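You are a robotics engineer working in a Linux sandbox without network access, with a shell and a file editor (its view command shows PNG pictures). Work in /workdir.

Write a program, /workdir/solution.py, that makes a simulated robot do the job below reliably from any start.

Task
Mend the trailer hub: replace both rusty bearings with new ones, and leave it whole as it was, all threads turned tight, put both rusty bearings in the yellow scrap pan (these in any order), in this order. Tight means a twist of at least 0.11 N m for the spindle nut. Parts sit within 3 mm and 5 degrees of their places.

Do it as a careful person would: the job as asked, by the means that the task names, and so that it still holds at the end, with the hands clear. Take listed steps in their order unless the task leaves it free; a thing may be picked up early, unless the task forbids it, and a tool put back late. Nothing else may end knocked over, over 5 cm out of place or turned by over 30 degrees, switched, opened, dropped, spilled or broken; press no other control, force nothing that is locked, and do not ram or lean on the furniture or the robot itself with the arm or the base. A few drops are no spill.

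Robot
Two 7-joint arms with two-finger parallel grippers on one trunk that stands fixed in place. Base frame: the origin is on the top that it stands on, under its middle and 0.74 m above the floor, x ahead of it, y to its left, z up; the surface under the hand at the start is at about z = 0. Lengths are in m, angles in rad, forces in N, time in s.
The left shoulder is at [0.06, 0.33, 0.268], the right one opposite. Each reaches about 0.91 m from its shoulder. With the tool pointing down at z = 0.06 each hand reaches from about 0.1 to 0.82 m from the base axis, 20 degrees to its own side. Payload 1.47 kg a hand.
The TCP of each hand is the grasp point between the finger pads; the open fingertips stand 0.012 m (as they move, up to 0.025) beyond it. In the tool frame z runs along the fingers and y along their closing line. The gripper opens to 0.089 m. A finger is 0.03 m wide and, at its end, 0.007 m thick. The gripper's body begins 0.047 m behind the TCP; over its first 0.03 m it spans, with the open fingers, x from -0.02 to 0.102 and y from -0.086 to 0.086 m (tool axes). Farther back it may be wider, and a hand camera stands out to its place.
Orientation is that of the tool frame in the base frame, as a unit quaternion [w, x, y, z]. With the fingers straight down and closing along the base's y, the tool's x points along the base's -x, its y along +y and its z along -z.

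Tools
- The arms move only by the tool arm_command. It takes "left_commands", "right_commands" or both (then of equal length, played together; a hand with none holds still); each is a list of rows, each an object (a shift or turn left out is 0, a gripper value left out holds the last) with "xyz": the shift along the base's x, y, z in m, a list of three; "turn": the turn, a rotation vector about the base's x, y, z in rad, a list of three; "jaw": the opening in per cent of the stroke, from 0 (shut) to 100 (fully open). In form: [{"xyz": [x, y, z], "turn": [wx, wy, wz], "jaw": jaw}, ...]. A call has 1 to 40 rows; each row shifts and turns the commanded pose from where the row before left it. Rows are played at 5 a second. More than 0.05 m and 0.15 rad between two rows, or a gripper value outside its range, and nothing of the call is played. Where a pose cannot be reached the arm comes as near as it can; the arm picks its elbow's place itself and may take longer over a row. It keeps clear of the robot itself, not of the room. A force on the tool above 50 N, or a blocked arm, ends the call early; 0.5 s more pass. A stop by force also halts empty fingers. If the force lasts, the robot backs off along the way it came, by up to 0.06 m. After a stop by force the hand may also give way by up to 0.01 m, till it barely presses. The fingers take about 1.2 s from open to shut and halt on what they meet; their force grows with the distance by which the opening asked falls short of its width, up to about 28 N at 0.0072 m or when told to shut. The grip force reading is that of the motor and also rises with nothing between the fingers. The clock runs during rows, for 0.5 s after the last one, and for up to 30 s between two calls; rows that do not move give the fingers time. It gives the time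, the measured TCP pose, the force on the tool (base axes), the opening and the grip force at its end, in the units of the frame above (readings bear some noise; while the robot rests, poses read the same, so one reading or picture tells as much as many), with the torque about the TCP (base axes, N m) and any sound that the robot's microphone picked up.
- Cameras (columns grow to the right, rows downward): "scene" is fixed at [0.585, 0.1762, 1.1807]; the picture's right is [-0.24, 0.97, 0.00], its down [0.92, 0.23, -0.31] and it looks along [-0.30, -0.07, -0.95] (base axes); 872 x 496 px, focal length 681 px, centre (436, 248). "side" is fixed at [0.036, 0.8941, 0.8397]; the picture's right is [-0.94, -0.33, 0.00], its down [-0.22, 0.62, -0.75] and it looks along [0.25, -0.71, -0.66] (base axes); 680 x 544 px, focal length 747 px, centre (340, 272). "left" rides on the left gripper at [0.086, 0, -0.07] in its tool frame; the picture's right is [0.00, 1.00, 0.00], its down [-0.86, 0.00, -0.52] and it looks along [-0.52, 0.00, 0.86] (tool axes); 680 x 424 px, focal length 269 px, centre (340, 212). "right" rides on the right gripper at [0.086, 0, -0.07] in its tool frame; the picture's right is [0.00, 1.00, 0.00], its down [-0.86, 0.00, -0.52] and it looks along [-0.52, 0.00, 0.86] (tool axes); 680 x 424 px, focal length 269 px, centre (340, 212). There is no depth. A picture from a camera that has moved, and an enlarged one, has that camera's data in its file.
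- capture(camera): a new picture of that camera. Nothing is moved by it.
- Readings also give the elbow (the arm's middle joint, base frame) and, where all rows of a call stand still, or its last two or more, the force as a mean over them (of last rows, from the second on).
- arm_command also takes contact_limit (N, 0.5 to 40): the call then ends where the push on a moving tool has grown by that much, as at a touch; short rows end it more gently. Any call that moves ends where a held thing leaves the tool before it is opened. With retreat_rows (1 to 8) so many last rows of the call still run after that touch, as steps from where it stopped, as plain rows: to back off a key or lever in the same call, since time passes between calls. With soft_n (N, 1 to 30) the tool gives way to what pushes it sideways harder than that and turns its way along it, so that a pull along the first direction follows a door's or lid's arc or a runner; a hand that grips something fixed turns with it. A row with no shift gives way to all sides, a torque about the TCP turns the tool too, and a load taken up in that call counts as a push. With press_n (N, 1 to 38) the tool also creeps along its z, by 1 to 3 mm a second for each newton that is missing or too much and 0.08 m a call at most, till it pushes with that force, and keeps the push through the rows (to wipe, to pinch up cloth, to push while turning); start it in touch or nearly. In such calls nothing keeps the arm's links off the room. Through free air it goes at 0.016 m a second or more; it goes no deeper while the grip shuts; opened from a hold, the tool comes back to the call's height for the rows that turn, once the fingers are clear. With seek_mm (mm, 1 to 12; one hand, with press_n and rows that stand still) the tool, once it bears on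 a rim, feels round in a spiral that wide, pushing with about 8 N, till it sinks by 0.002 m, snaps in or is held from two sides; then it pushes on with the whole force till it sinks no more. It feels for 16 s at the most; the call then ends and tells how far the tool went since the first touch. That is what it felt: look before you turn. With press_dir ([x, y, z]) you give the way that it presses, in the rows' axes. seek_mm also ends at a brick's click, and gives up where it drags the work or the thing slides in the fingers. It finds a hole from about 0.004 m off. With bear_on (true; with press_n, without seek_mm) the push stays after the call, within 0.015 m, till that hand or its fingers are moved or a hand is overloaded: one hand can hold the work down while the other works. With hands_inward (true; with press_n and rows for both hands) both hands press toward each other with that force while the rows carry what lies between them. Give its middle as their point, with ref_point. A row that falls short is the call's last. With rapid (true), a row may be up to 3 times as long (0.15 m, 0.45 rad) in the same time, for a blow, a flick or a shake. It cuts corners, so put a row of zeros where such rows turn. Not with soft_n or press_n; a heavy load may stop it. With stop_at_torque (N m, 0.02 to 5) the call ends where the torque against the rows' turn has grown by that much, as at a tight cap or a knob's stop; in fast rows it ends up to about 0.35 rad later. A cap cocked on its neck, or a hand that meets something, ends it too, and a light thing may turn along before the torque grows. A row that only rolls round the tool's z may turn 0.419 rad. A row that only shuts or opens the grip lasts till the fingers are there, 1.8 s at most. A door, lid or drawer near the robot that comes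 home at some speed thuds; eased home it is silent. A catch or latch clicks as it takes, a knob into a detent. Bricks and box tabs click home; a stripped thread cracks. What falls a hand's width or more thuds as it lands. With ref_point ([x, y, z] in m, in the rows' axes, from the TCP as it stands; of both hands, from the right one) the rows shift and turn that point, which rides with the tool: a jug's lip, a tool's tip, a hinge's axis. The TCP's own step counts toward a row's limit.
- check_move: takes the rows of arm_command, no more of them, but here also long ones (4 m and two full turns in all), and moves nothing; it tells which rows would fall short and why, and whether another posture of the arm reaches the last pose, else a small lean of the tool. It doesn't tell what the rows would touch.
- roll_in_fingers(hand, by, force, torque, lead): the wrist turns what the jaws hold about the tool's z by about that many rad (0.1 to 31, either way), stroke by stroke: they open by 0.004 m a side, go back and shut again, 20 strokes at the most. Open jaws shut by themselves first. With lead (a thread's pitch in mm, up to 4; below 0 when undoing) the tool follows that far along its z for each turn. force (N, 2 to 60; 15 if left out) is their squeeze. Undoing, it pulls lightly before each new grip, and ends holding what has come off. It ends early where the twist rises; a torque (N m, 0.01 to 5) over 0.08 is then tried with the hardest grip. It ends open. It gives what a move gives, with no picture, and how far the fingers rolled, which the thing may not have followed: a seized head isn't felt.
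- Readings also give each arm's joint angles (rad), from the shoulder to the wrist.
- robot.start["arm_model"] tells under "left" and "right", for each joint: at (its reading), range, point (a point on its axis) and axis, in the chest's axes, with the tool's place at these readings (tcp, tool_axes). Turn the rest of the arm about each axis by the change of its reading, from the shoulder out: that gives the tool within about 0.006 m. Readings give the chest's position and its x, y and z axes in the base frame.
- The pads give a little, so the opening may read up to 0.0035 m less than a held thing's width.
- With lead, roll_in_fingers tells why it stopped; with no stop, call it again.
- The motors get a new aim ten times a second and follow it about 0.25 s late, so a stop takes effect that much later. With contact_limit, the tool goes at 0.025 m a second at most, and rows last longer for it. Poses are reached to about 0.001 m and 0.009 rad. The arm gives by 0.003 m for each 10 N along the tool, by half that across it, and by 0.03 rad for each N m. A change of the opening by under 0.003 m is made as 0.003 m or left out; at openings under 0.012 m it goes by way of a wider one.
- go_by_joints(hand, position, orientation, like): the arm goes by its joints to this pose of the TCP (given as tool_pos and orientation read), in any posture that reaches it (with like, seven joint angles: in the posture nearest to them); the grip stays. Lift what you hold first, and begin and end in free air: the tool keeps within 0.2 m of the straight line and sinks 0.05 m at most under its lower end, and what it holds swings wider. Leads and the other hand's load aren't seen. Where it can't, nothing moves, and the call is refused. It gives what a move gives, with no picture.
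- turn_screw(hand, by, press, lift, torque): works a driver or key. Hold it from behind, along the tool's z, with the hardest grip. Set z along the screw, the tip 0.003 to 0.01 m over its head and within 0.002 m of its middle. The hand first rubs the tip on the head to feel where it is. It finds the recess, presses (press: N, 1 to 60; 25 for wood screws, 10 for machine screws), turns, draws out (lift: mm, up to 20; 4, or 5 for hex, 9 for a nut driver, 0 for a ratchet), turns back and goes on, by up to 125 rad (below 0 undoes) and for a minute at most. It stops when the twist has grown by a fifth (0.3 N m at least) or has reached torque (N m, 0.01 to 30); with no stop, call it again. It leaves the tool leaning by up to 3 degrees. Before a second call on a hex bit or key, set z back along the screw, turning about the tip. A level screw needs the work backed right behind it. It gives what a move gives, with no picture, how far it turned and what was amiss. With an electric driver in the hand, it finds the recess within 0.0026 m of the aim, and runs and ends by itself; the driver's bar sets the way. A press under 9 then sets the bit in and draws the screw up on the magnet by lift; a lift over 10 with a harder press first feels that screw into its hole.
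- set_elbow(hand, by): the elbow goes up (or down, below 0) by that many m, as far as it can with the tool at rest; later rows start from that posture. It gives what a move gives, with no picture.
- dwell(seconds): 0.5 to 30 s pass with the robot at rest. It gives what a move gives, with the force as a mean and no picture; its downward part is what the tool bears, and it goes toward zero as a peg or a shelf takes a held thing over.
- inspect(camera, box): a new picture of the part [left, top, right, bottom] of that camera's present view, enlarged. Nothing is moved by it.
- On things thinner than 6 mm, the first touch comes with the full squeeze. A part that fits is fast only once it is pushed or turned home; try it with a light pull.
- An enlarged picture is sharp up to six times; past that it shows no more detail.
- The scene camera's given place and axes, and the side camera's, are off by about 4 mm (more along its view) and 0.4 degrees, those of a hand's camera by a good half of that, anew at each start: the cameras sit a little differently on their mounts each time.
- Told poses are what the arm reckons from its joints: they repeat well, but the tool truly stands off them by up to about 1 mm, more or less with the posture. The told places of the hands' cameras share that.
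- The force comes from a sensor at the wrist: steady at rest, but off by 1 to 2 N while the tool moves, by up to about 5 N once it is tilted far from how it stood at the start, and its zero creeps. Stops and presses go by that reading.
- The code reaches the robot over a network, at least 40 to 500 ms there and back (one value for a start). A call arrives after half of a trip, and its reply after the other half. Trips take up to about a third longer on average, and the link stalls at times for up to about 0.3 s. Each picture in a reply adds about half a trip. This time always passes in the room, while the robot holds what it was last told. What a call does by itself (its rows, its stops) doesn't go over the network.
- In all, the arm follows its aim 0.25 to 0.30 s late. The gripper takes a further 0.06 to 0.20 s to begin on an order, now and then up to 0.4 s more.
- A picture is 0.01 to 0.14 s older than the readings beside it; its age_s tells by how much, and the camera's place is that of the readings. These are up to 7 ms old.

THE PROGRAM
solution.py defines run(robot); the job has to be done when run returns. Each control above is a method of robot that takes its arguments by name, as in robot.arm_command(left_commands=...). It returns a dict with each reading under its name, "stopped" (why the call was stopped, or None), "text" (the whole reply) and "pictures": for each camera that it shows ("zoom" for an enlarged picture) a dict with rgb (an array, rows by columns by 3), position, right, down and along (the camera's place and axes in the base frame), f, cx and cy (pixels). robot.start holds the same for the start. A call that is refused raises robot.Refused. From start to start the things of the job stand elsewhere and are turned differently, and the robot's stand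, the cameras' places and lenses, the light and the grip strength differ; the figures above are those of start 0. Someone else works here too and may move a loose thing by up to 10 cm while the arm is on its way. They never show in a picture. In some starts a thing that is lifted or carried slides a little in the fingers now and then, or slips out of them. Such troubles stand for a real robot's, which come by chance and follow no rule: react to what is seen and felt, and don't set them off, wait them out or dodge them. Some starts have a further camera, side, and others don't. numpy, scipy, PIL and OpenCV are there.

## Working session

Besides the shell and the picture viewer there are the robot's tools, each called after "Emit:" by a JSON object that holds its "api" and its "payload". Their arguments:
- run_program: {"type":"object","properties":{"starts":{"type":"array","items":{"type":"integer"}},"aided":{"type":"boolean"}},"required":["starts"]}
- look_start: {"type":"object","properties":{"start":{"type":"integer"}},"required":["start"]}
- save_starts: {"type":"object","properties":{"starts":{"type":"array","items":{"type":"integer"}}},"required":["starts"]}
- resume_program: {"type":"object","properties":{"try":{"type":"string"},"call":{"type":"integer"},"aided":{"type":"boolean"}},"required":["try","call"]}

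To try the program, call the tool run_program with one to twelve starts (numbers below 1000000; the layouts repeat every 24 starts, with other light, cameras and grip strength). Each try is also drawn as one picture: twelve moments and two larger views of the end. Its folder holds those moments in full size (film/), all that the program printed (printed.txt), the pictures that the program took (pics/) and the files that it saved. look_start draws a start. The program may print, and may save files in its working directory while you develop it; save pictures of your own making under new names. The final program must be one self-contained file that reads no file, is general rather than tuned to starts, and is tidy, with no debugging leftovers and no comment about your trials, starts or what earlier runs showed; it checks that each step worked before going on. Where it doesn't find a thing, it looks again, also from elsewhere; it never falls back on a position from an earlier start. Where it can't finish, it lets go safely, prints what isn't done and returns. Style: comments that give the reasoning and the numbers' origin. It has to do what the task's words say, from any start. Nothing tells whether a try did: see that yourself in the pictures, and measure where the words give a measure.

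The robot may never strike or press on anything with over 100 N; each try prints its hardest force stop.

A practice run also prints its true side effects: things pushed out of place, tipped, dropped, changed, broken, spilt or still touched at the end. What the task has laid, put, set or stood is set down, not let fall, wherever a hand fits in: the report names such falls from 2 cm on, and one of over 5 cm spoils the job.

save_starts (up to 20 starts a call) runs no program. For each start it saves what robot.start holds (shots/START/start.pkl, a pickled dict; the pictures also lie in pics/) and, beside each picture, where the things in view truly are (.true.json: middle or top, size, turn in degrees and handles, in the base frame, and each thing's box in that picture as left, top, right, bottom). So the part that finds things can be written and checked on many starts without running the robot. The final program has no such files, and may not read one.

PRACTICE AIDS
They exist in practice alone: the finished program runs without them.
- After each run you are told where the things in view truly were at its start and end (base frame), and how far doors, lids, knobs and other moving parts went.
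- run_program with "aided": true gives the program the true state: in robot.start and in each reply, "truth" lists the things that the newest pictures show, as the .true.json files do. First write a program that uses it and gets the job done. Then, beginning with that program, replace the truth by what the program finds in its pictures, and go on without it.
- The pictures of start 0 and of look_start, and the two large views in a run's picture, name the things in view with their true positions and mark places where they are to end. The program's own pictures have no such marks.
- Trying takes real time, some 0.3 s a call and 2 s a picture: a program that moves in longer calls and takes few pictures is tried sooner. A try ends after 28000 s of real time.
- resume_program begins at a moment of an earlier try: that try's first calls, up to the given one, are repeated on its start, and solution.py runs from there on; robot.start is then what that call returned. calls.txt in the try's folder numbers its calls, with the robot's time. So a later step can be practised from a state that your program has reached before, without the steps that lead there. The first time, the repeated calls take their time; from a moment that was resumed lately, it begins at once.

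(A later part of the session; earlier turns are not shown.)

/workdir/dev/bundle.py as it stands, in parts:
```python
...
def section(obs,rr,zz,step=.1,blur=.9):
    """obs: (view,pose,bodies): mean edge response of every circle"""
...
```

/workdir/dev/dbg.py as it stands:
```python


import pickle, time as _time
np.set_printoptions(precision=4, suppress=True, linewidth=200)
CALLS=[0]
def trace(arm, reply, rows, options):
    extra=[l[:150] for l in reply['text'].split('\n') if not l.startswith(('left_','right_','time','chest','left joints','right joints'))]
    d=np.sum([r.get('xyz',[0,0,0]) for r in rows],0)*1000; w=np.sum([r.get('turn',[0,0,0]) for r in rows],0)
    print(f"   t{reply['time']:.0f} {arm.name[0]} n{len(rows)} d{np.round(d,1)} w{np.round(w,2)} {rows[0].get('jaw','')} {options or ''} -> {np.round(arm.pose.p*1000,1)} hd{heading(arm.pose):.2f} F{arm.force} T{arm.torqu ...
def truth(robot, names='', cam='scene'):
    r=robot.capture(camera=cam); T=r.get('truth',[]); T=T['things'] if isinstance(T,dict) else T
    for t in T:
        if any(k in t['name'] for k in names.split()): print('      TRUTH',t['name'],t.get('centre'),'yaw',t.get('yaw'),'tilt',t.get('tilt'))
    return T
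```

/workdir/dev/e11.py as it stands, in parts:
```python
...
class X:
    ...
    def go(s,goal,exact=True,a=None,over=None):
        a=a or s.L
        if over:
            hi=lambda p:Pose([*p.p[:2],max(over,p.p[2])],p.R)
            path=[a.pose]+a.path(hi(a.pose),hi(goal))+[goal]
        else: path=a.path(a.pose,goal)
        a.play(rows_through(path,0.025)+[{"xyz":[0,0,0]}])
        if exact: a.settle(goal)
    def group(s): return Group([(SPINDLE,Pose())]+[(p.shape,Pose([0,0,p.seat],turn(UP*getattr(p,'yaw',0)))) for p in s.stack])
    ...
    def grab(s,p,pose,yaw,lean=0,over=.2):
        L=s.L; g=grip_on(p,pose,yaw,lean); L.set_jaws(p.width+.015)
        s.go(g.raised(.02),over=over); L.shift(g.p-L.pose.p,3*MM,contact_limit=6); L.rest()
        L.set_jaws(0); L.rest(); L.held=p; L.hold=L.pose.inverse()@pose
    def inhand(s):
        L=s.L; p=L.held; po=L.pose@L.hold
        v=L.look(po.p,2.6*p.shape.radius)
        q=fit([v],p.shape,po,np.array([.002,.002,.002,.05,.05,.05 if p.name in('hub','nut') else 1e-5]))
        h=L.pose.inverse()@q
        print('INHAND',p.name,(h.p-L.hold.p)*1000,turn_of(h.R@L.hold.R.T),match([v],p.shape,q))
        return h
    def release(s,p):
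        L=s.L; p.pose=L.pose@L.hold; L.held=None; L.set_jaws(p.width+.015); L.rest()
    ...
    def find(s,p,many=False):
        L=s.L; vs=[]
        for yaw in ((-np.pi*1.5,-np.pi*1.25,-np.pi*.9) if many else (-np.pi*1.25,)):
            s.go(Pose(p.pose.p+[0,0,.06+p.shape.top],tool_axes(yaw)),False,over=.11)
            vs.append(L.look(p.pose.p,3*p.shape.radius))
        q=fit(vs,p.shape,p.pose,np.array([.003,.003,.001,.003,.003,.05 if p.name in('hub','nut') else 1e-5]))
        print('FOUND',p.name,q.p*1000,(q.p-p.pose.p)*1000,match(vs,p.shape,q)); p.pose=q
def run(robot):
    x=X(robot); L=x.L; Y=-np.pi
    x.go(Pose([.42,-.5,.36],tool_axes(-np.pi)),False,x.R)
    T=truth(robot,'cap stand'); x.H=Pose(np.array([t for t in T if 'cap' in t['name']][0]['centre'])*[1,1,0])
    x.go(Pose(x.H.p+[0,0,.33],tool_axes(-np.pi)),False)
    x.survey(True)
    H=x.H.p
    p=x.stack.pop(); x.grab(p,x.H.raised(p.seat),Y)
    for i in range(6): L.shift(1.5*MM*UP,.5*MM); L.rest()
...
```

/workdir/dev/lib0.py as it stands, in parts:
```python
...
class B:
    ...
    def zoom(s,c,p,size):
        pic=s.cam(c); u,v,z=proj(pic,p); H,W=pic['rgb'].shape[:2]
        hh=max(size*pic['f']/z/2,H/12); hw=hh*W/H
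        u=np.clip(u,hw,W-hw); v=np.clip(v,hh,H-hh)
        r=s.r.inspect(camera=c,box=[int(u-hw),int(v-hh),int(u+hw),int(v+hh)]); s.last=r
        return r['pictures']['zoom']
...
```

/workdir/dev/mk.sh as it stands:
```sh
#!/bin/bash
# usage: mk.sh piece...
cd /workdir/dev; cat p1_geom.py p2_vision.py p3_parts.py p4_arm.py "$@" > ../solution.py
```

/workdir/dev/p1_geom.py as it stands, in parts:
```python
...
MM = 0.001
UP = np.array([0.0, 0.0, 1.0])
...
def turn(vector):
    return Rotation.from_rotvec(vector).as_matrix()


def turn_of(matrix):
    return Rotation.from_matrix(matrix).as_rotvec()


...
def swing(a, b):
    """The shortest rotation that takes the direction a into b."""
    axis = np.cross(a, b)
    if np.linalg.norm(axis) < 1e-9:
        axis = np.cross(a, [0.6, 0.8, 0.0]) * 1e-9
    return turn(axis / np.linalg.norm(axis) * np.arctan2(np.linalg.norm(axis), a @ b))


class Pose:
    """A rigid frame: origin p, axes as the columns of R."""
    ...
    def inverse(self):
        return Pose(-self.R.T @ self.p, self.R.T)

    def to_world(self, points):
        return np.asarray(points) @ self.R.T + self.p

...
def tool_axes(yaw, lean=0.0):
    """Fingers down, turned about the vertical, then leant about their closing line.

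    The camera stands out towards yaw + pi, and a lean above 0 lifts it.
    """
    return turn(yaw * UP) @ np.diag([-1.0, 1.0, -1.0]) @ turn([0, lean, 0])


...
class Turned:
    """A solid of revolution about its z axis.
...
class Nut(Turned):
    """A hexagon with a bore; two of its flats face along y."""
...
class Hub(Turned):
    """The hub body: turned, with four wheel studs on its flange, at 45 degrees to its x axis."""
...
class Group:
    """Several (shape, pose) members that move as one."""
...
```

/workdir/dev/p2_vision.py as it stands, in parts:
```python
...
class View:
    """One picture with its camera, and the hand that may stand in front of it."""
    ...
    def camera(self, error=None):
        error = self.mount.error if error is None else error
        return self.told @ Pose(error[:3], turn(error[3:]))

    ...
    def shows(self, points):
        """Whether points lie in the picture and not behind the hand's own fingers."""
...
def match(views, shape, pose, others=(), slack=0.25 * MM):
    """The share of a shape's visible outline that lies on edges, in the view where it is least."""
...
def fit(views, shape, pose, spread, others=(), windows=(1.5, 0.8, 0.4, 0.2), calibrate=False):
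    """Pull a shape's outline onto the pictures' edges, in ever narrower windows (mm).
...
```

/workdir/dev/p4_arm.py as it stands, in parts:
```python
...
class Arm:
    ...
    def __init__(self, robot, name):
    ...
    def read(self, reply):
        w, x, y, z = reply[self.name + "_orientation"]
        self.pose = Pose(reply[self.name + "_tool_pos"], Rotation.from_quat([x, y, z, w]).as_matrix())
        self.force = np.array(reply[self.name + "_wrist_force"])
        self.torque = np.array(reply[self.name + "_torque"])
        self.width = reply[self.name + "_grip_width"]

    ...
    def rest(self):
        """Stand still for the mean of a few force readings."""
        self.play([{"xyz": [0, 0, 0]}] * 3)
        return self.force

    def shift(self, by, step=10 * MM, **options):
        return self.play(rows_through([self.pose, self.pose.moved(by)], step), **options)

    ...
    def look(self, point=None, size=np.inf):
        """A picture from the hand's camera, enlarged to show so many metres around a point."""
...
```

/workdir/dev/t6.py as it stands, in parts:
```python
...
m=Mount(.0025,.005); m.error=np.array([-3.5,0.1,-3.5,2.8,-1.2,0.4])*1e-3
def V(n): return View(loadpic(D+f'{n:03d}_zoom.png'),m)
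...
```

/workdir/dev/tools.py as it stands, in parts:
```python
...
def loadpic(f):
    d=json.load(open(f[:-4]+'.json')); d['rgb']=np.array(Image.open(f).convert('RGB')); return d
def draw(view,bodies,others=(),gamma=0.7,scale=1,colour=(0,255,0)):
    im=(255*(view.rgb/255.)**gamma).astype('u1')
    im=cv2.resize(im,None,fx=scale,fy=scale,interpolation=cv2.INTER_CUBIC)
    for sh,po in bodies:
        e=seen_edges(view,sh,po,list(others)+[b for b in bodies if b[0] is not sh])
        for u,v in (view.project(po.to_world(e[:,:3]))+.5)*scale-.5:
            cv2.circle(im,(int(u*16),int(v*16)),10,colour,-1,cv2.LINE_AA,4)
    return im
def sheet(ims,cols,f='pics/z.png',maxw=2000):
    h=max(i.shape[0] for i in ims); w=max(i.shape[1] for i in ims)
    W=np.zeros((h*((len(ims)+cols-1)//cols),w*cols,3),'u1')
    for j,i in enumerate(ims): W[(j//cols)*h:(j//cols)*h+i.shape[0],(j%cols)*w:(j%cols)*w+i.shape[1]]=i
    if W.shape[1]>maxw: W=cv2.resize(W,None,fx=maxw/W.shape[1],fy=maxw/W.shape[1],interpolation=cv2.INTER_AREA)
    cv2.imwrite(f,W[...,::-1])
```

View /workdir/pics/z.png

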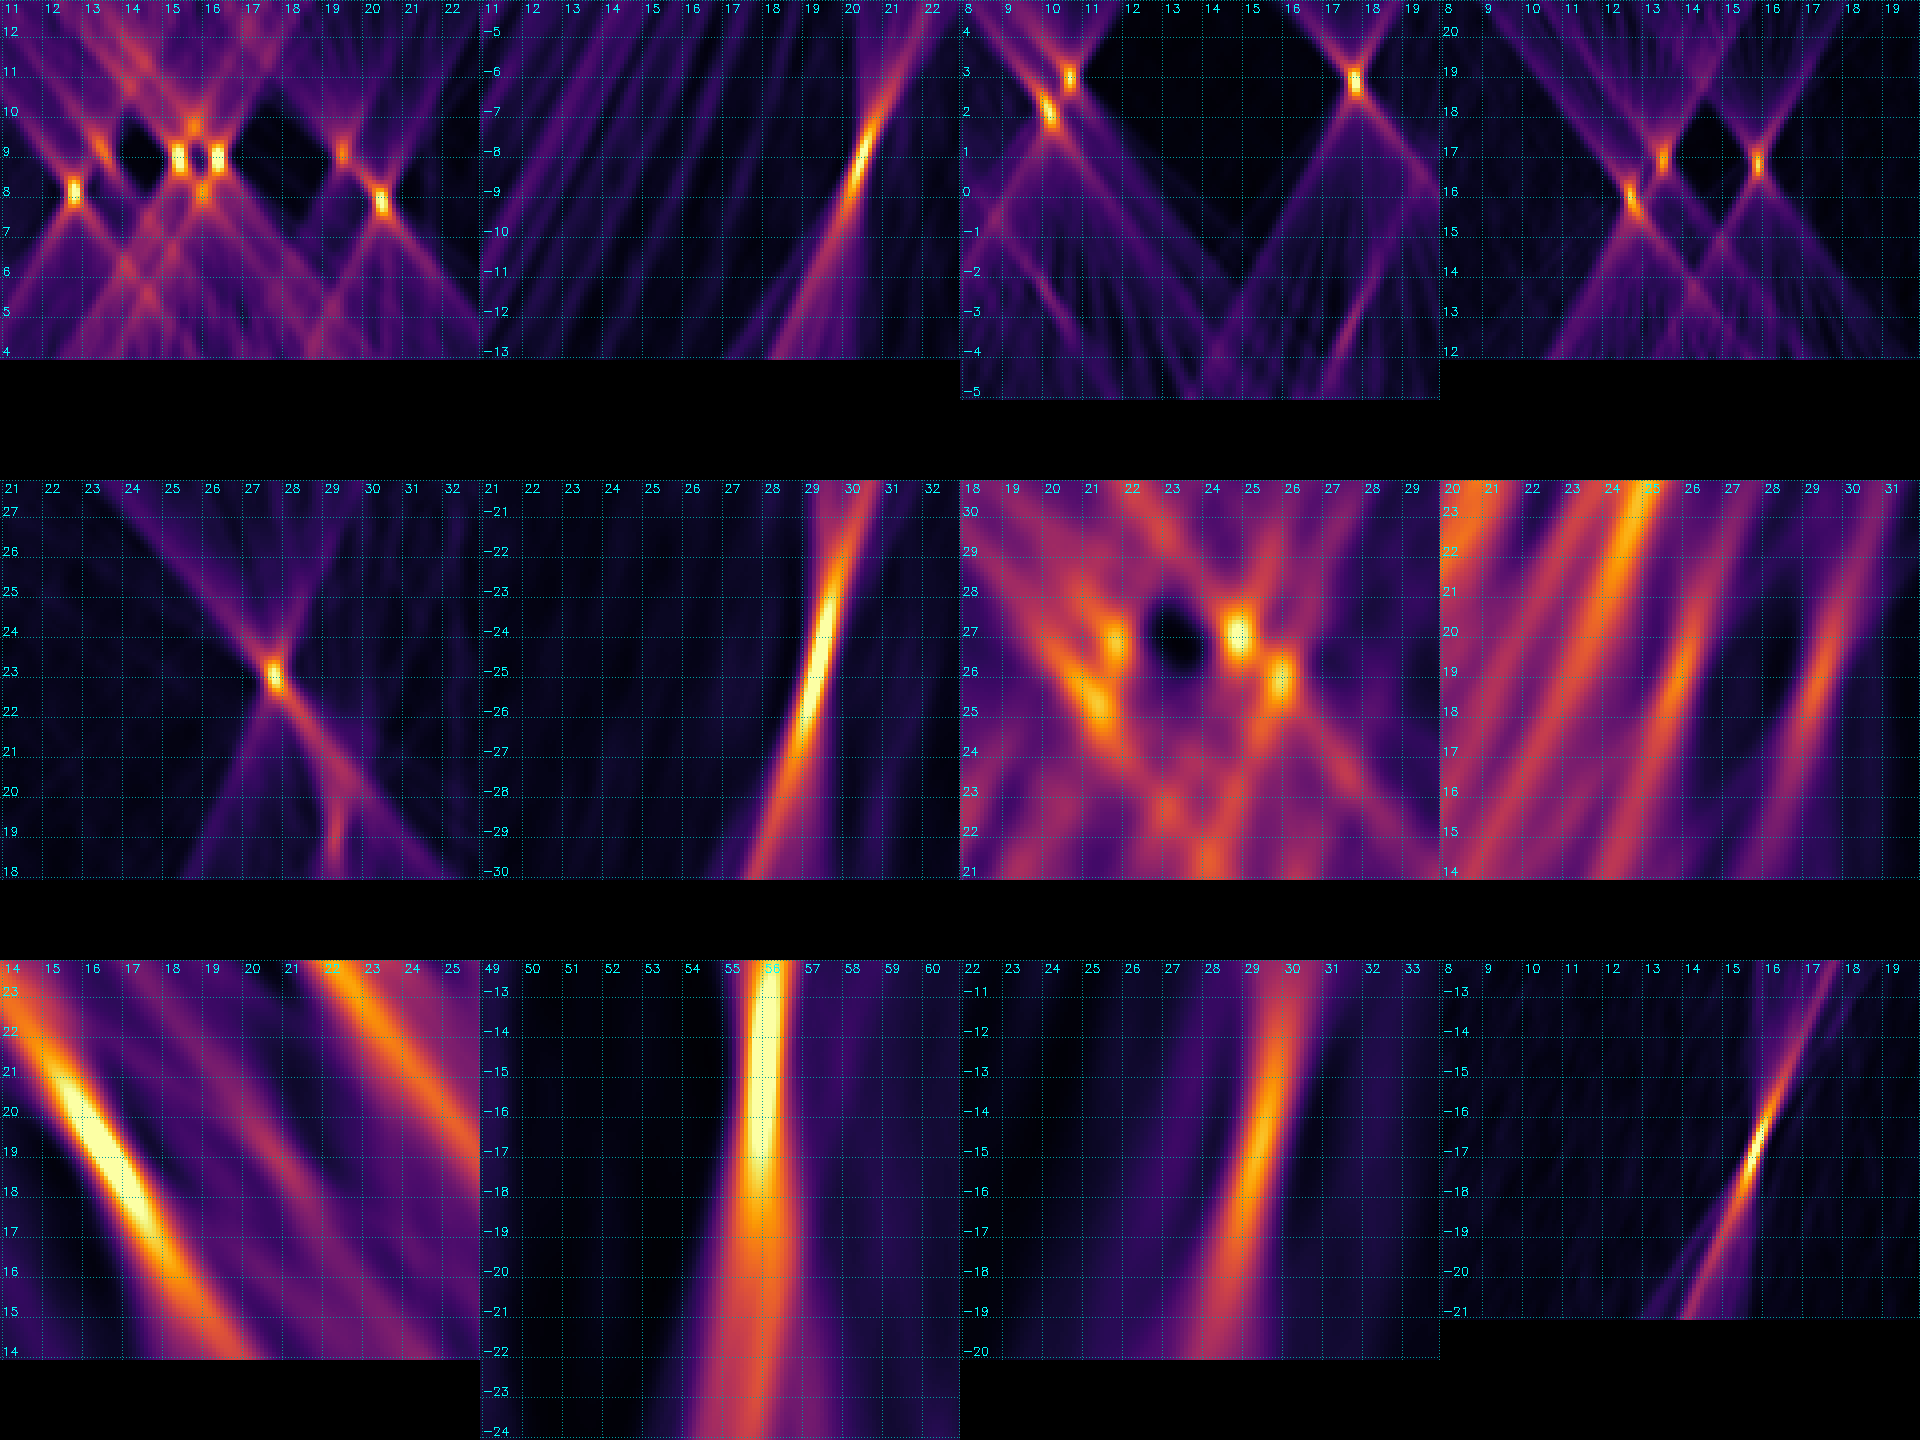

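```bash
cd /workdir; cat > dev/p3_parts.py <<'EOF'


# ---------------------------------------------------------------- the parts
# Sections in mm, measured in enlarged pictures of the parts; a loose part's origin is its middle.

def ring(half, marks=()):
    """A ring with two like faces, from the upper half of its section."""
    return Turned([(r, -z) for r, z in half[::-1]] + half, [(r, side * z) for r, z in marks for side in (-1, 1)])


BEARING = ring([(20.5, 8), (19.5, 9), (13.5, 9), (12.85, 8.1)], marks=[(15.4, 9), (16.4, 9)])
SPACER = ring([(16, 17), (13.5, 17), (12.85, 16.1)])
WASHER = ring([(18, 3), (10.8, 3), (10.3, 2.1)])
NUT = Nut(30, 15, 20)
CAP = Turned([(26.2, -25), (29.35, -25), (29.35, 19.5), (27.85, 23), (0, 25), (0, 15), (26.2, 15)])
HUB = Hub([(20.85, -27), (29.35, -27), (29.35, -23), (56, -23), (56, -15), (29.35, -15), (29.35, 19), (26, 19),
           (26, 26), (25, 27), (21.8, 27), (20.85, 25.8), (20.85, 19), (16.7, 19), (16.7, -15), (20.85, -15)],
          stud=[(0, -15), (5, -15), (5, 1.7), (3.7, 3), (0, 3)], pitch_radius=43.5)
SPINDLE = Turned([(0, 25), (33, 25), (33, 32), (16, 32), (16, 67), (12.5, 67), (12.5, 133), (9.7, 137),
                  (9.7, 153), (7.8, 155), (0, 155)])
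EOF
cat > dev/t7.py <<'EOF'
exec(open('dev/t6.py').read().split("S={'cap'")[0])
Z=[(BEARING,76),(SPACER,102),(HUB,100),(BEARING,128),(WASHER,140),(NUT,151),(CAP,144)]
N={7:(7,10,12),6:(60,62,65),5:(181,183,186),4:(216,218,220),3:(249,252,254),2:(283,285,287),1:(316,318,320),0:(347,349,351)}
obs={}
for k,ns in N.items():
    G=Group([(s,Pose([0,0,z*MM])) for s,z in Z[:k]]+[(SPINDLE,Pose())]*(k==0)); obs[k]=[]
    for n in ns:
        v=V(n); q=fit([v],G,Pose([.242,.2505,0],turn(UP*.01)),np.array([.002,.002,.002 if k else .0002,.002,.002,.03]),others=[(SPINDLE,Pose([.242,.2505,0]))]*(k>0)); obs[k].append((v,q)); print(k,n,q.p*1000,turn_of(q.R),match([v],G,q))
near=np.linspace(-1.3,1.3,15); full=np.linspace(-3,3,31)
def sec(ks,rr,zz,ang): return section([(v,q,ang) for k in ks for v,q in obs[k]],rr,zz)
ims=[sec((1,2,3,4,5),(4,16),(149,159),full),sec((1,2,3),(5,17),(130,142),near),sec((0,),(8,20),(62,72),near),sec((0,),(27,39),(24,36),near),sec((6,),(6,18),(153,163),full)]
# studs
for pr in (43,43.5,44,44.5):
    o=[]
    for k in (3,4,5,6,7):
        for v,q in obs[k]:
            for s in HUB.seats:
                P=q@Pose(s*pr/43.5)
                if v.shows(P.p[None]+[0,0,.103])[0] and (P.p-q.p)[:2]@(v.camera().p-q.p)[:2]>0: o.append((v,P,full))
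    ims.append(section(o,(0,9),(98,108)))
v,q=obs[6][1]; ims.append(draw(v,[(Group([(s,Pose([0,0,z*MM])) for s,z in Z[:6]]+[(SPINDLE,Pose())]),q)]))
v,q=obs[0][1]; ims.append(draw(v,[(SPINDLE,q)]))
v,q=obs[3][1]; ims.append(draw(v,[(Group([(s,Pose([0,0,z*MM])) for s,z in Z[:3]]+[(SPINDLE,Pose())]),q)]))
sheet(ims,4,maxw=2400)
EOF
time python dev/t7.py
```

```text
7 7 [241.1699 249.8268  -0.269 ] [-0.     0.     0.005] 0.632905371076652
7 10 [241.7636 250.0265  -0.4675] [-0.0001  0.0001  0.0091] 0.6199721178283388
7 12 [241.4371 250.7348  -0.3312] [-0.0003  0.0004  0.0037] 0.5924835812640171
6 60 [241.8807 249.6412  -0.2706] [-0.0004 -0.0032  0.0124] 0.48449592834406413
6 62 [242.6845 250.246    0.0342] [ 0.0003 -0.0022  0.0093] 0.4105962093886017
6 65 [242.0067 250.8489  -0.3033] [ 0.0005 -0.0026 -0.0002] 0.4333450762382705
5 181 [242.6661 250.0011  -0.0641] [-0.0007 -0.0019  0.0148] 0.44616008569154847
5 183 [243.437  250.3516  -0.0536] [-0.0003 -0.0014  0.0124] 0.38501484759638704
5 186 [243.1244 251.0757  -0.7209] [ 0.0003 -0.0019  0.0031] 0.3929070347725608
4 216 [242.6457 249.9508   0.0597] [-0.0004 -0.0022  0.0142] 0.44041716417656734
4 218 [243.5455 250.3358   0.0732] [-0.0002 -0.0014  0.0036] 0.3945293562730383
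4 220 [243.0305 251.187   -0.8431] [ 0.0002 -0.0019 -0.0051] 0.3930435885148154
3 249 [242.5442 250.1447  -0.609 ] [-0.     -0.0002  0.0173] 0.47555099357748015
3 252 [243.4113 250.4617  -0.2325] [-0.     -0.0001  0.0117] 0.4130133783691812
3 254 [243.173  251.1718  -0.8822] [ 0.0001  0.0001 -0.0063] 0.409458980015495
2 283 [241.9728 250.3495  -0.4238] [ 0.     -0.0001  0.01  ] 0.5084082081743975
2 285 [242.3851 250.5223  -0.9294] [-0.0001  0.      0.01  ] 0.5176495762178873
2 287 [242.3981 251.0624  -1.0447] [-0.0002 -0.0002  0.01  ] 0.5143821734113443
1 316 [242.0302 250.3688  -0.8073] [0.0001 0.     0.01  ] 0.4698881454099622
1 318 [242.7054 250.8198  -0.6199] [-0.      0.0002  0.01  ] 0.4587501501491979
1 320 [242.4647 251.2389  -0.8669] [-0.0001  0.      0.01  ] 0.46511847681084056
0 347 [242.0297 250.0757  -0.021 ] [0.0009 0.0005 0.01  ] 0.5110460209991609
0 349 [242.9493 250.5455  -0.0721] [-0.0001  0.001   0.01  ] 0.4408496924192488
0 351 [242.6188 251.4333  -0.0385] [-0.0009  0.0008  0.01  ] 0.4808697892603575
real	0m24.893s
user	0m23.989s
sys	0m1.165s
```

View /workdir/pics/z.png

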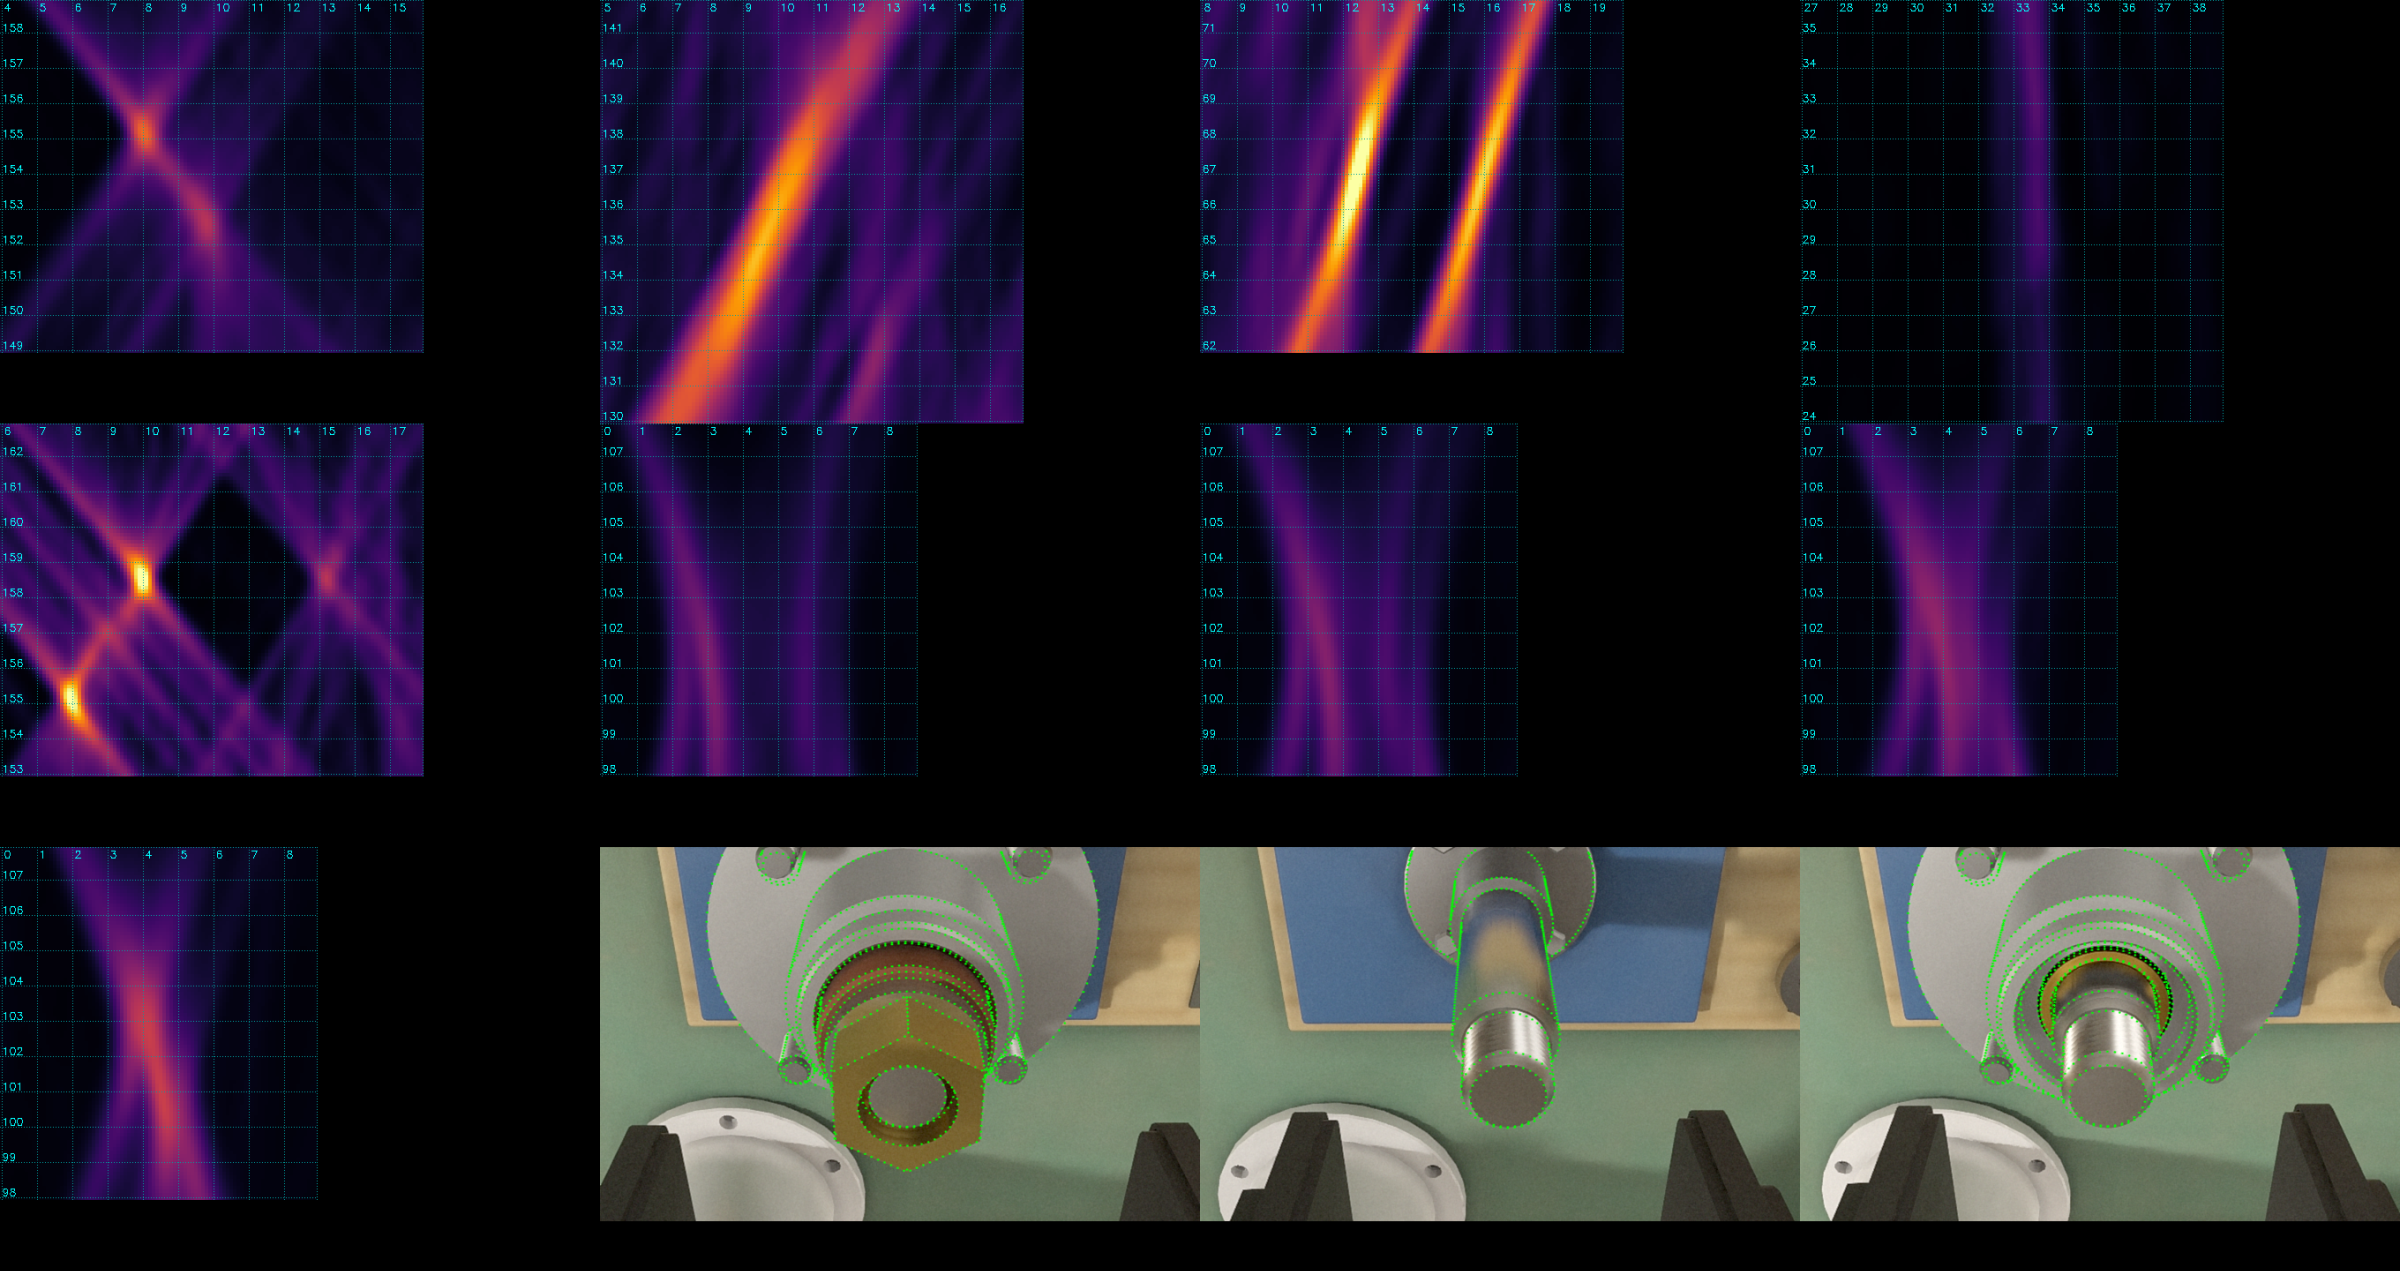

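```bash
cd /workdir; python - <<'EOF'
s=open('dev/p3_parts.py').read()
s=s.replace("stud=[(0, -15), (5, -15), (5, 1.7), (3.7, 3), (0, 3)], pitch_radius=43.5","stud=[(0, -15), (5, -15), (5, 2), (4, 3), (0, 3)], pitch_radius=45")
s=s[:s.index('SPINDLE =')]+'''SPINDLE = Turned([(0, 25), (33.7, 25), (33.7, 31), (16, 31), (16, 67), (12.5, 67), (12.5, 132.5), (10, 137),
                  (10, 152.5), (8, 155), (0, 155)])
'''
open('dev/p3_parts.py','w').write(s)
EOF
cat > dev/t8.py <<'EOF'
exec(open('dev/t6.py').read().split("S={'cap'")[0])
Z=[(BEARING,76),(SPACER,102),(HUB,100),(BEARING,128),(WASHER,140),(NUT,151),(CAP,144)]
N={7:(7,10,12),6:(60,62,65),5:(181,183,186),4:(216,218,220),3:(249,252,254),2:(283,285,287),1:(316,318,320),0:(347,349,351)}
for k,ns in N.items():
    G=Group([(s,Pose([0,0,z*MM])) for s,z in Z[:k]]+[(SPINDLE,Pose())])
    m.__init__(.0025,.005)
    vs=[V(n) for n in ns]
    q=fit(vs,G,Pose([.242,.2505,0]),np.array([.005,.005,.0003,.002,.002,.1]),windows=(4,2.5,1.5,.8,.4,.2),calibrate=True)
    print(k,q.p*1000,turn_of(q.R),m.error*1000,match(vs,G,q))
    for v in vs:
        r=fit([v],G,q,np.array([.002,.002,.002,.002,.002,.03]),windows=(.8,.4,.2)); print('     ',(r.p-q.p)*1000,turn_of(r.R),match([v],G,r))
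for D2,y in (('runs/017_start2',.25),('runs/017_start0',.35)):
    vs=[View(loadpic(f),m) for f in sorted(glob.glob(D2+'/pics/*zoom.png'))]
    G=Group([(CAP,Pose([0,0,.144])),(HUB,Pose([0,0,.1]))])
    for sub,sz in (([0,1,2,3,4,5,6],.003),([0,1,4],.0003),([0,1,4,6],.0003),([0,2,5],.003),([1,3,4],.003)):
        m.__init__(.0025,.005)
        v=[vs[i] for i in sub]
        p=fit(v,G,Pose([.24,y,0]),np.array([.005,.005,sz,.002,.002,.1]),windows=(4,2.5,1.5,.8,.4,.2),calibrate=True)
        print(sub,p.p*1000,turn_of(p.R),m.error*1000,match(v,G,p))
EOF
time python dev/t8.py
```

```text
7 [241.2715 250.2198  -0.0531] [-0.0004  0.0005  0.0059] [-3.7071  0.729  -3.5524  3.2633 -1.0913  0.5039] 0.6705987324152956
      [0.0378 0.0623 0.0354] [-0.0003  0.0004  0.0049] 0.7136607851105968
      [-0.0171 -0.0724 -0.1092] [-0.0006  0.0004  0.0065] 0.691935214071004
      [-0.0557  0.0175  0.0162] [-0.0006  0.0007  0.0054] 0.6733021933203792
6 [242.2311 250.3176  -0.0476] [ 0.0004 -0.0049  0.0056] [-3.602   0.0061 -3.5703 -1.6946 -1.166   1.0732] 0.5136983897352058
      [ 0.0788  0.0577 -0.0337] [ 0.0006 -0.0057  0.0046] 0.5791497742365491
      [0.2253 0.0357 0.1121] [ 0.0004 -0.0056  0.0048] 0.5184331167211543
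      [ 0.109  -0.1627 -0.141 ] [ 0.     -0.0057  0.0071] 0.5331938334583929
5 [243.1583 250.647   -0.0448] [-0.0003 -0.004   0.0055] [-3.784  -0.0707 -3.5358 -1.7147 -1.1082  0.3388] 0.48124920838782503
      [0.1221 0.0236 0.0764] [ 0.     -0.0049  0.0047] 0.5409605051647005
      [ 0.1185 -0.0267  0.1476] [-0.0003 -0.0047  0.0053] 0.48557851673763464
      [ 0.0841 -0.1942 -0.4672] [-0.0004 -0.0049  0.0068] 0.5022755024315206
4 [243.124  250.6217  -0.0431] [-0.0007 -0.0044  0.0046] [-3.7878  0.2167 -3.5    -0.599  -1.1365  1.0939] 0.4874814976877669
      [0.1623 0.017  0.2162] [-0.0003 -0.0053  0.0031] 0.5587489320374709
      [ 0.0693 -0.0757  0.0805] [-0.0006 -0.0048  0.0035] 0.5119478655489604
      [ 0.0801 -0.1843 -0.5566] [-0.0007 -0.0055  0.0064] 0.5149498270433123
3 [242.993  250.7697  -0.0401] [ 0.0004 -0.0017  0.0044] [-3.7544  0.5636 -3.782   1.0684 -1.5503  1.0609] 0.5034601513763459
      [ 0.0531 -0.0155 -0.038 ] [ 0.0005 -0.0021  0.0046] 0.5898205280460685
      [0.0575 0.0524 0.3177] [ 0.0004 -0.0019  0.0036] 0.5149764035542224
      [ 0.0691 -0.1313 -0.2708] [ 0.0002 -0.0019  0.0046] 0.5224025958501782
2 [242.1332 250.8694  -0.0489] [ 0.0011  0.0008 -0.0195] [-3.7674  1.0273 -3.5959  4.6337 -1.032   1.1373] 0.5670072889285469
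      [0.0037 0.0431 0.0372] [ 0.0014  0.0011 -0.0195] 0.6040290553669253
      [-0.1487  0.0312 -0.2267] [ 0.0018  0.0008 -0.0196] 0.5751511843085264
      [-0.0064  0.0388 -0.0113] [ 0.001   0.0007 -0.0195] 0.5778198890784515
1 [242.2009 251.0404  -0.0493] [ 0.0019  0.0011 -0.022 ] [-3.73    1.0081 -3.535   4.0303 -0.9899  0.6774] 0.5431358455821187
      [-0.0607 -0.0705  0.066 ] [ 0.0023  0.0015 -0.0219] 0.6110776769352978
      [-0.1225  0.122  -0.1796] [ 0.0024  0.0012 -0.0221] 0.5544780300851914
      [ 0.0315 -0.0424 -0.0243] [ 0.0021  0.0013 -0.0219] 0.5736470131364734
0 [242.274  250.9048  -0.0515] [ 0.0005  0.001  -0.0181] [-3.7614  0.9117 -3.7032  3.8086 -1.4812  0.6389] 0.45647778194421196
      [-0.0362 -0.0316  0.0955] [ 0.001   0.0014 -0.0181] 0.5686923181624447
      [-0.0296  0.0283 -0.0976] [ 0.0006  0.0007 -0.0181] 0.45828706416972964
      [-0.0408 -0.1622 -0.2566] [ 0.0004  0.0016 -0.018 ] 0.5365660374480882
[0, 1, 2, 3, 4, 5, 6] [241.1673 250.2552  -1.9129] [-0.0006  0.0006 -0.0001] [-3.4081 -0.1791 -2.164   2.4859 -2.591   4.9229] 0.5941962048205969
[0, 1, 4] [241.2606 250.324   -0.0543] [0.0001 0.0004 0.0046] [-3.6047  0.9142 -3.7372  3.2531 -1.671   0.6645] 0.6666575189763818
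[0, 1, 4, 6] [241.2318 250.257   -0.065 ] [-0.0007  0.0002  0.0027] [-3.8502  0.8595 -3.7487  2.8603 -0.2195  2.3016] 0.6163315457957121
[0, 2, 5] [241.0896 250.2506  -1.8584] [-0.0006  0.001   0.0017] [-3.217  -0.2757 -2.206   1.9657 -3.5234  3.9396] 0.6479887828304257
[1, 3, 4] [241.2863 250.2579  -1.5964] [-0.      0.0004 -0.0032] [-2.9251  0.0916 -2.4041  3.0412 -5.8949  7.5794] 0.6373592149348721
[0, 1, 2, 3, 4, 5, 6] [239.2377 349.1047  -1.7318] [0.0001 0.0011 0.0007] [-1.1116  0.5147 -1.4096  4.1607  3.3403 -1.4955] 0.6718950888861783
[0, 1, 4] [239.2607 349.1061  -0.0519] [ 0.0001  0.0009 -0.0015] [-0.8109  1.54   -2.7643  5.1888  1.2655  0.7364] 0.7192262311560677
[0, 1, 4, 6] [239.2391 349.0742  -0.0387] [-0.0003  0.0009 -0.0025] [-0.9664  1.4209 -2.8052  4.3339  2.1707  1.5093] 0.707025514896917
[0, 2, 5] [239.3221 349.1331  -1.7783] [0.0006 0.001  0.0029] [-0.8853  0.4789 -1.4619  4.023   2.0639 -3.1495] 0.693045318665554
[1, 3, 4] [239.2629 349.1101  -1.8318] [ 0.0002  0.0007 -0.0006] [-0.9124  0.597  -1.2162  5.3199  1.9131 -0.2241] 0.6941257719704637
real	1m4.926s
user	1m3.019s
sys	0m1.901s
```

```bash
cd /workdir; tail -3 runs/018_start2/calls.txt; python - <<'EOF'
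s=open('/workdir/dev/e11.py').read()
s=s[:s.index('def run(robot):')]
st=[l for l in open('/workdir/runs/018_start2/printed.txt') if l.startswith('STATE')][0]
d=st[6:st.index('}')+1]
s+='ST='+d+'''
def setup(robot):
    x=X(robot); L=x.L
    for k,(p,R) in ST.items(): x.parts[k].pose=Pose(p,R)
    L.mount.error=np.array([-3.72,.8,-3.56,3.5,-1.1,.5])*1e-3
    x.H=Pose([.2423,.2509,0])
    x.parts['inner'].pose=Pose([.208,-.092,.026]); x.parts['outer'].pose=Pose([.328,-.108,.026])
    return x
def locate(x,Y=-np.pi):
    L=x.L; x.go(Pose(x.H.p+[0,0,.2],tool_axes(Y)),False,over=.2)
    v=L.look(x.H.p+[0,0,.13],.085); G=x.group()
    q=fit([v],G,x.H,np.array([.003,.003,.0003,.003,.003,.1]))
    x.H=Pose(q.to_world([0,0,.14])*[1,1,0]); print('SPINDLE',[p.name for p in x.stack],x.H.p*1000,turn_of(q.R),match([v],G,q))
def hover(x,p,yaw,lean):
    L=x.L
    goal=Pose(x.H.p+[0,0,.155+.012-p.shape.foot],(tool_axes(yaw,lean)@L.hold.R))
    x.go(goal@L.hold.inverse(),False,over=(goal@L.hold.inverse()).p[2])
    L.hold=x.inhand()
    v=L.look(x.H.p+[0,0,.135],.085); G=x.group(); o=[(p.shape,L.pose@L.hold)]
    q=fit([v],G,x.H,np.array([.001,.001,.0003,.003,.003,.1]),o)
    print('REFINE',(q.to_world([0,0,.14])-x.H.p)*1000,match([v],G,q,o))
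    if lean: x.H=Pose(q.to_world([0,0,.14])*[1,1,0])
    po=L.pose@L.hold
    goal=Pose(x.H.p+[0,0,.155+.004-p.shape.foot],swing(po.axis,UP)@po.R)
    x.go(goal@L.hold.inverse())
def lower(x,p,seat):
    L=x.L; zero=L.rest().copy()
    for i in range(20):
        left=(L.pose@L.hold).p[2]-seat
        st=L.shift(-min(left+3*MM,20*MM)*UP,1.5*MM,contact_limit=4)
        push=L.rest()-zero; left=(L.pose@L.hold).p[2]-seat
        print('LOWER',p.name,round(left*1000,1),push,st)
        if push[2]>2 and left<1.2*MM: return True
        side=push*[1,1,0]
        if np.linalg.norm(side)>1: L.shift(side*.2*MM)
    return False
def run(robot):
    x=setup(robot); L=x.L; x.stack=[]; Y=-np.pi
    locate(x)
    for k,yaw,lean in (('inner',-1.5*np.pi,.78),('spacer',Y,0),('hub',Y,0),('outer',Y,0),('washer',Y,0)):
        p=x.parts[k]; x.go(Pose(p.pose.p*[1,1,0]+[0,0,.2],tool_axes(Y)),False,over=.2); x.find(p)
        x.grab(p,p.pose,yaw,lean,over=.12); L.shift(.02*UP,3*MM)
        hover(x,p,yaw,lean)
        if not lower(x,p,p.seat): return
        x.release(p); L.shift((.1 if lean else .2-L.pose.p[2])*UP); x.stack.append(p)
        locate(x)
    truth(robot,'bear hub nut washer spacer cap stand')
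'''
open('/workdir/dev/e12.py','w').write(s)
EOF
dev/mk.sh dbg.py e12.py
cat > dev/pp.sh <<'EOF'
#!/bin/bash
cut -c1-260 $1/printed.txt | sed 's/stopped in row \([0-9]*\) ([a-z ]*): the \([a-z]*\).*/STOP\1 \2/; s/w\[[- 0.]*\]//; s/hd[-0-9.]* //; s/ j7 [-0-9.]*//; s/  */ /g; s/d\[0 0 0\]//'
EOF
chmod +x dev/pp.sh
```

```text
304 661.0 s arm_command
305 661.2 s inspect
306 661.9 s capture
```

Emit:
{"api": "resume_program", "payload": {"try": "runs/018_start2", "call": 306, "aided": true}}

```text
start 2: the program crashed; ended at 662 s after 0 calls; force stops 0; side effects: none; picture: runs/019_start2/film.png
truly, at the start (base frame, m): new blue bearing middle [0.328, -0.108, 0.026], turned -158.0 degrees; new blue bearing middle [0.208, -0.092, 0.026], turned 151.0 degrees; hub body middle [0.24, 0.25, 0.1], turned -90.0 degrees; dust cap middle [0.24, 0.25, 0.144], turned -90.0 degrees; yellow scrap pan inside top [0.54, -0.27, 0.004], turned -90.0 degrees; axle stand middle [0.24, 0.25, 0.085], turned -90.0 degrees; hub leaflet middle [0.544, 0.214, 0.133], turned -85.0 degrees; hub board middle [0.28, 0.0, 0.009], turned -90.0 degrees
truly, at the end (base frame, m): new blue bearing middle [0.328, -0.108, 0.026], turned -158.0 degrees; new blue bearing middle [0.208, -0.092, 0.026], turned 151.0 degrees; brass spacer middle [0.198, -0.019, 0.034], turned -91.0 degrees; hub body middle [0.299, -0.01, 0.044], turned -89.0 degrees; thrust washer middle [0.199, 0.121, 0.02], turned -91.0 degrees; spindle nut middle [0.271, 0.119, 0.025], turned 150.0 degrees; dust cap middle [0.338, 0.101, 0.042], turned -90.0 degrees; rusty bearing middle [0.249, -0.169, 0.024], turned -90.0 degrees; rusty bearing middle [0.2, 0.05, 0.026], turned -90.0 degrees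; yellow scrap pan inside top [0.54, -0.27, 0.004], turned -90.0 degrees; axle stand middle [0.241, 0.251, 0.085], turned -90.0 degrees; hub board middle [0.28, 0.0, 0.009], turned -90.0 degrees; hub leaflet middle [0.544, 0.214, 0.133], turned -85.0 degrees; yellow scrap pan middle [0.54, -0.27, 0.014], turned -90.0 degrees
Traceback (most recent call last):
  File "solution.py", line 717, in run
    x=setup(robot); L=x.L; x.stack=[]; Y=-np.pi
  File "solution.py", line 682, in setup
    x=X(robot); L=x.L
  File "solution.py", line 635, in __init__
    s.robot=robot; s.L,s.R=Arm(robot,'left'),Arm(robot,'right')
                           ~~~^^^^^^^^^^^^^^
  File "solution.py", line 521, in __init__
    self.first_view = View(robot.start["pictures"][name], self.mount, self.pose, self.width)
                           ~~~~~~~~~~~~~~~~~~~~~~~^^^^^^
KeyError: 'left'
```

```bash
cd /workdir; sed -i 's/View(robot.start\["pictures"\]\[name\], self.mount/View(robot.capture(camera=name)["pictures"][name], self.mount/' dev/p4_arm.py; dev/mk.sh dbg.py e12.py
```

```text
(no output)
```

Emit:
{"api": "resume_program", "payload": {"try": "runs/018_start2", "call": 306, "aided": true}}

```text
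start 2: the program ran to its end; ended at 759 s after 64 calls; force stops 0; side effects: wj outer is still touched; picture: runs/020_start2/film.png
truly, at the start (base frame, m): new blue bearing middle [0.328, -0.108, 0.026], turned -158.0 degrees; new blue bearing middle [0.208, -0.092, 0.026], turned 151.0 degrees; hub body middle [0.24, 0.25, 0.1], turned -90.0 degrees; dust cap middle [0.24, 0.25, 0.144], turned -90.0 degrees; yellow scrap pan inside top [0.54, -0.27, 0.004], turned -90.0 degrees; axle stand middle [0.24, 0.25, 0.085], turned -90.0 degrees; hub leaflet middle [0.544, 0.214, 0.133], turned -85.0 degrees; hub board middle [0.28, 0.0, 0.009], turned -90.0 degrees
truly, at the end (base frame, m): new blue bearing middle [0.328, -0.108, 0.026], turned -158.0 degrees; new blue bearing middle [0.241, 0.251, 0.133], turned 151.0 degrees; brass spacer middle [0.198, -0.019, 0.034], turned -91.0 degrees; hub body middle [0.299, -0.01, 0.044], turned -89.0 degrees; thrust washer middle [0.199, 0.121, 0.02], turned -91.0 degrees; spindle nut middle [0.271, 0.119, 0.025], turned 150.0 degrees; dust cap middle [0.338, 0.101, 0.042], turned -90.0 degrees; rusty bearing middle [0.249, -0.169, 0.024], turned -90.0 degrees; rusty bearing middle [0.2, 0.05, 0.026], turned -90.0 degrees; yellow scrap pan inside top [0.54, -0.27, 0.004], turned -90.0 degrees; axle stand middle [0.241, 0.25, 0.085], turned -90.0 degrees; hub board middle [0.28, 0.0, 0.009], turned -90.0 degrees; hub leaflet middle [0.544, 0.214, 0.133], turned -85.0 degrees; yellow scrap pan middle [0.54, -0.27, 0.014], turned -90.0 degrees
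ow lies on the row's line, as far along as th"]
   t746 l n3 d[0 0 0] w[0 0 0]   -> [238.8 261.7 152.4] hd1.53 F[-0.2  0.2  0. ] T[-0.04  0.06  0.03] w40.8 j7 -1.90 
LOWER inner 56.2 [-0.2 -0.1  1.1] True
   t747 l n14 d[  0.   0. -20.] w[0. 0. 0.]  {'contact_limit': 4} -> [238.7 261.7 152.3] hd1.53 F[-0.2  0.2  0.1] T[-0.05  0.04  0.05] w40.8 j7 -1.90 ["stopped in row 3 (left hand): the force on the tool changed by as much as was asked; the commanded pose now lies on the row's line, as far along as th"]
   t749 l n3 d[0 0 0] w[0 0 0]   -> [238.7 261.7 152.3] hd1.53 F[-0.2  0.3 -0.2] T[-0.07  0.04  0.05] w40.8 j7 -1.90 
LOWER inner 56.1 [-0.2  0.   0.9] True
   t750 l n14 d[  0.   0. -20.] w[0. 0. 0.]  {'contact_limit': 4} -> [238.7 261.7 152.3] hd1.53 F[0.  0.2 0.1] T[-0.08  0.06  0.04] w40.8 j7 -1.90 ["stopped in row 2 (left hand): the force on the tool changed by as much as was asked; the commanded pose now lies on the row's line, as far along as th"]
   t751 l n3 d[0 0 0] w[0 0 0]   -> [238.8 261.7 152.3] hd1.53 F[0.  0.2 0.1] T[-0.05  0.04  0.04] w40.8 j7 -1.90 
LOWER inner 56.1 [ 0.  -0.1  1.2] True
   t752 l n14 d[  0.   0. -20.] w[0. 0. 0.]  {'contact_limit': 4} -> [238.7 261.7 152.2] hd1.52 F[0.3 0.  0.1] T[-0.02  0.07  0.01] w40.8 j7 -1.91 ["stopped in row 3 (left hand): the force on the tool changed by as much as was asked; the commanded pose now lies on the row's line, as far along as th"]
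   t754 l n3 d[0 0 0] w[0 0 0]   -> [238.7 261.7 152.2] hd1.52 F[ 0.1  0.  -0.2] T[-0.04  0.06  0.02] w40.8 j7 -1.91 
LOWER inner 56.0 [ 0.1 -0.3  0.9] True
   t755 l n14 d[  0.   0. -20.] w[0. 0. 0.]  {'contact_limit': 4} -> [238.8 261.7 152.1] hd1.52 F[ 0.2  0.3 -0.2] T[-0.06  0.07  0.02] w40.8 j7 -1.91 ["stopped in row 3 (left hand): the force on the tool changed by as much as was asked; the commanded pose now lies on the row's line, as far along as th"]
   t756 l n3 d[0 0 0] w[0 0 0]   -> [238.8 261.7 152. ] hd1.52 F[ 0.5  0.1 -0.3] T[-0.03  0.08  0.  ] w40.8 j7 -1.91 
LOWER inner 55.8 [ 0.5 -0.2  0.8] True
   t758 l n14 d[  0.   0. -20.] w[0. 0. 0.]  {'contact_limit': 4} -> [238.8 261.7 151.9] hd1.52 F[0.4 0.  0. ] T[-0.02  0.08  0.01] w40.8 j7 -1.91 ["stopped in row 3 (left hand): the force on the tool changed by as much as was asked; the commanded pose now lies on the row's line, as far along as th"]
   t759 l n3 d[0 0 0] w[0 0 0]   -> [238.8 261.7 151.9] hd1.52 F[ 0.5  0.  -0.1] T[0.01 0.08 0.  ] w40.8 j7 -1.91 
LOWER inner 55.7 [ 0.5 -0.3  1. ] True
```

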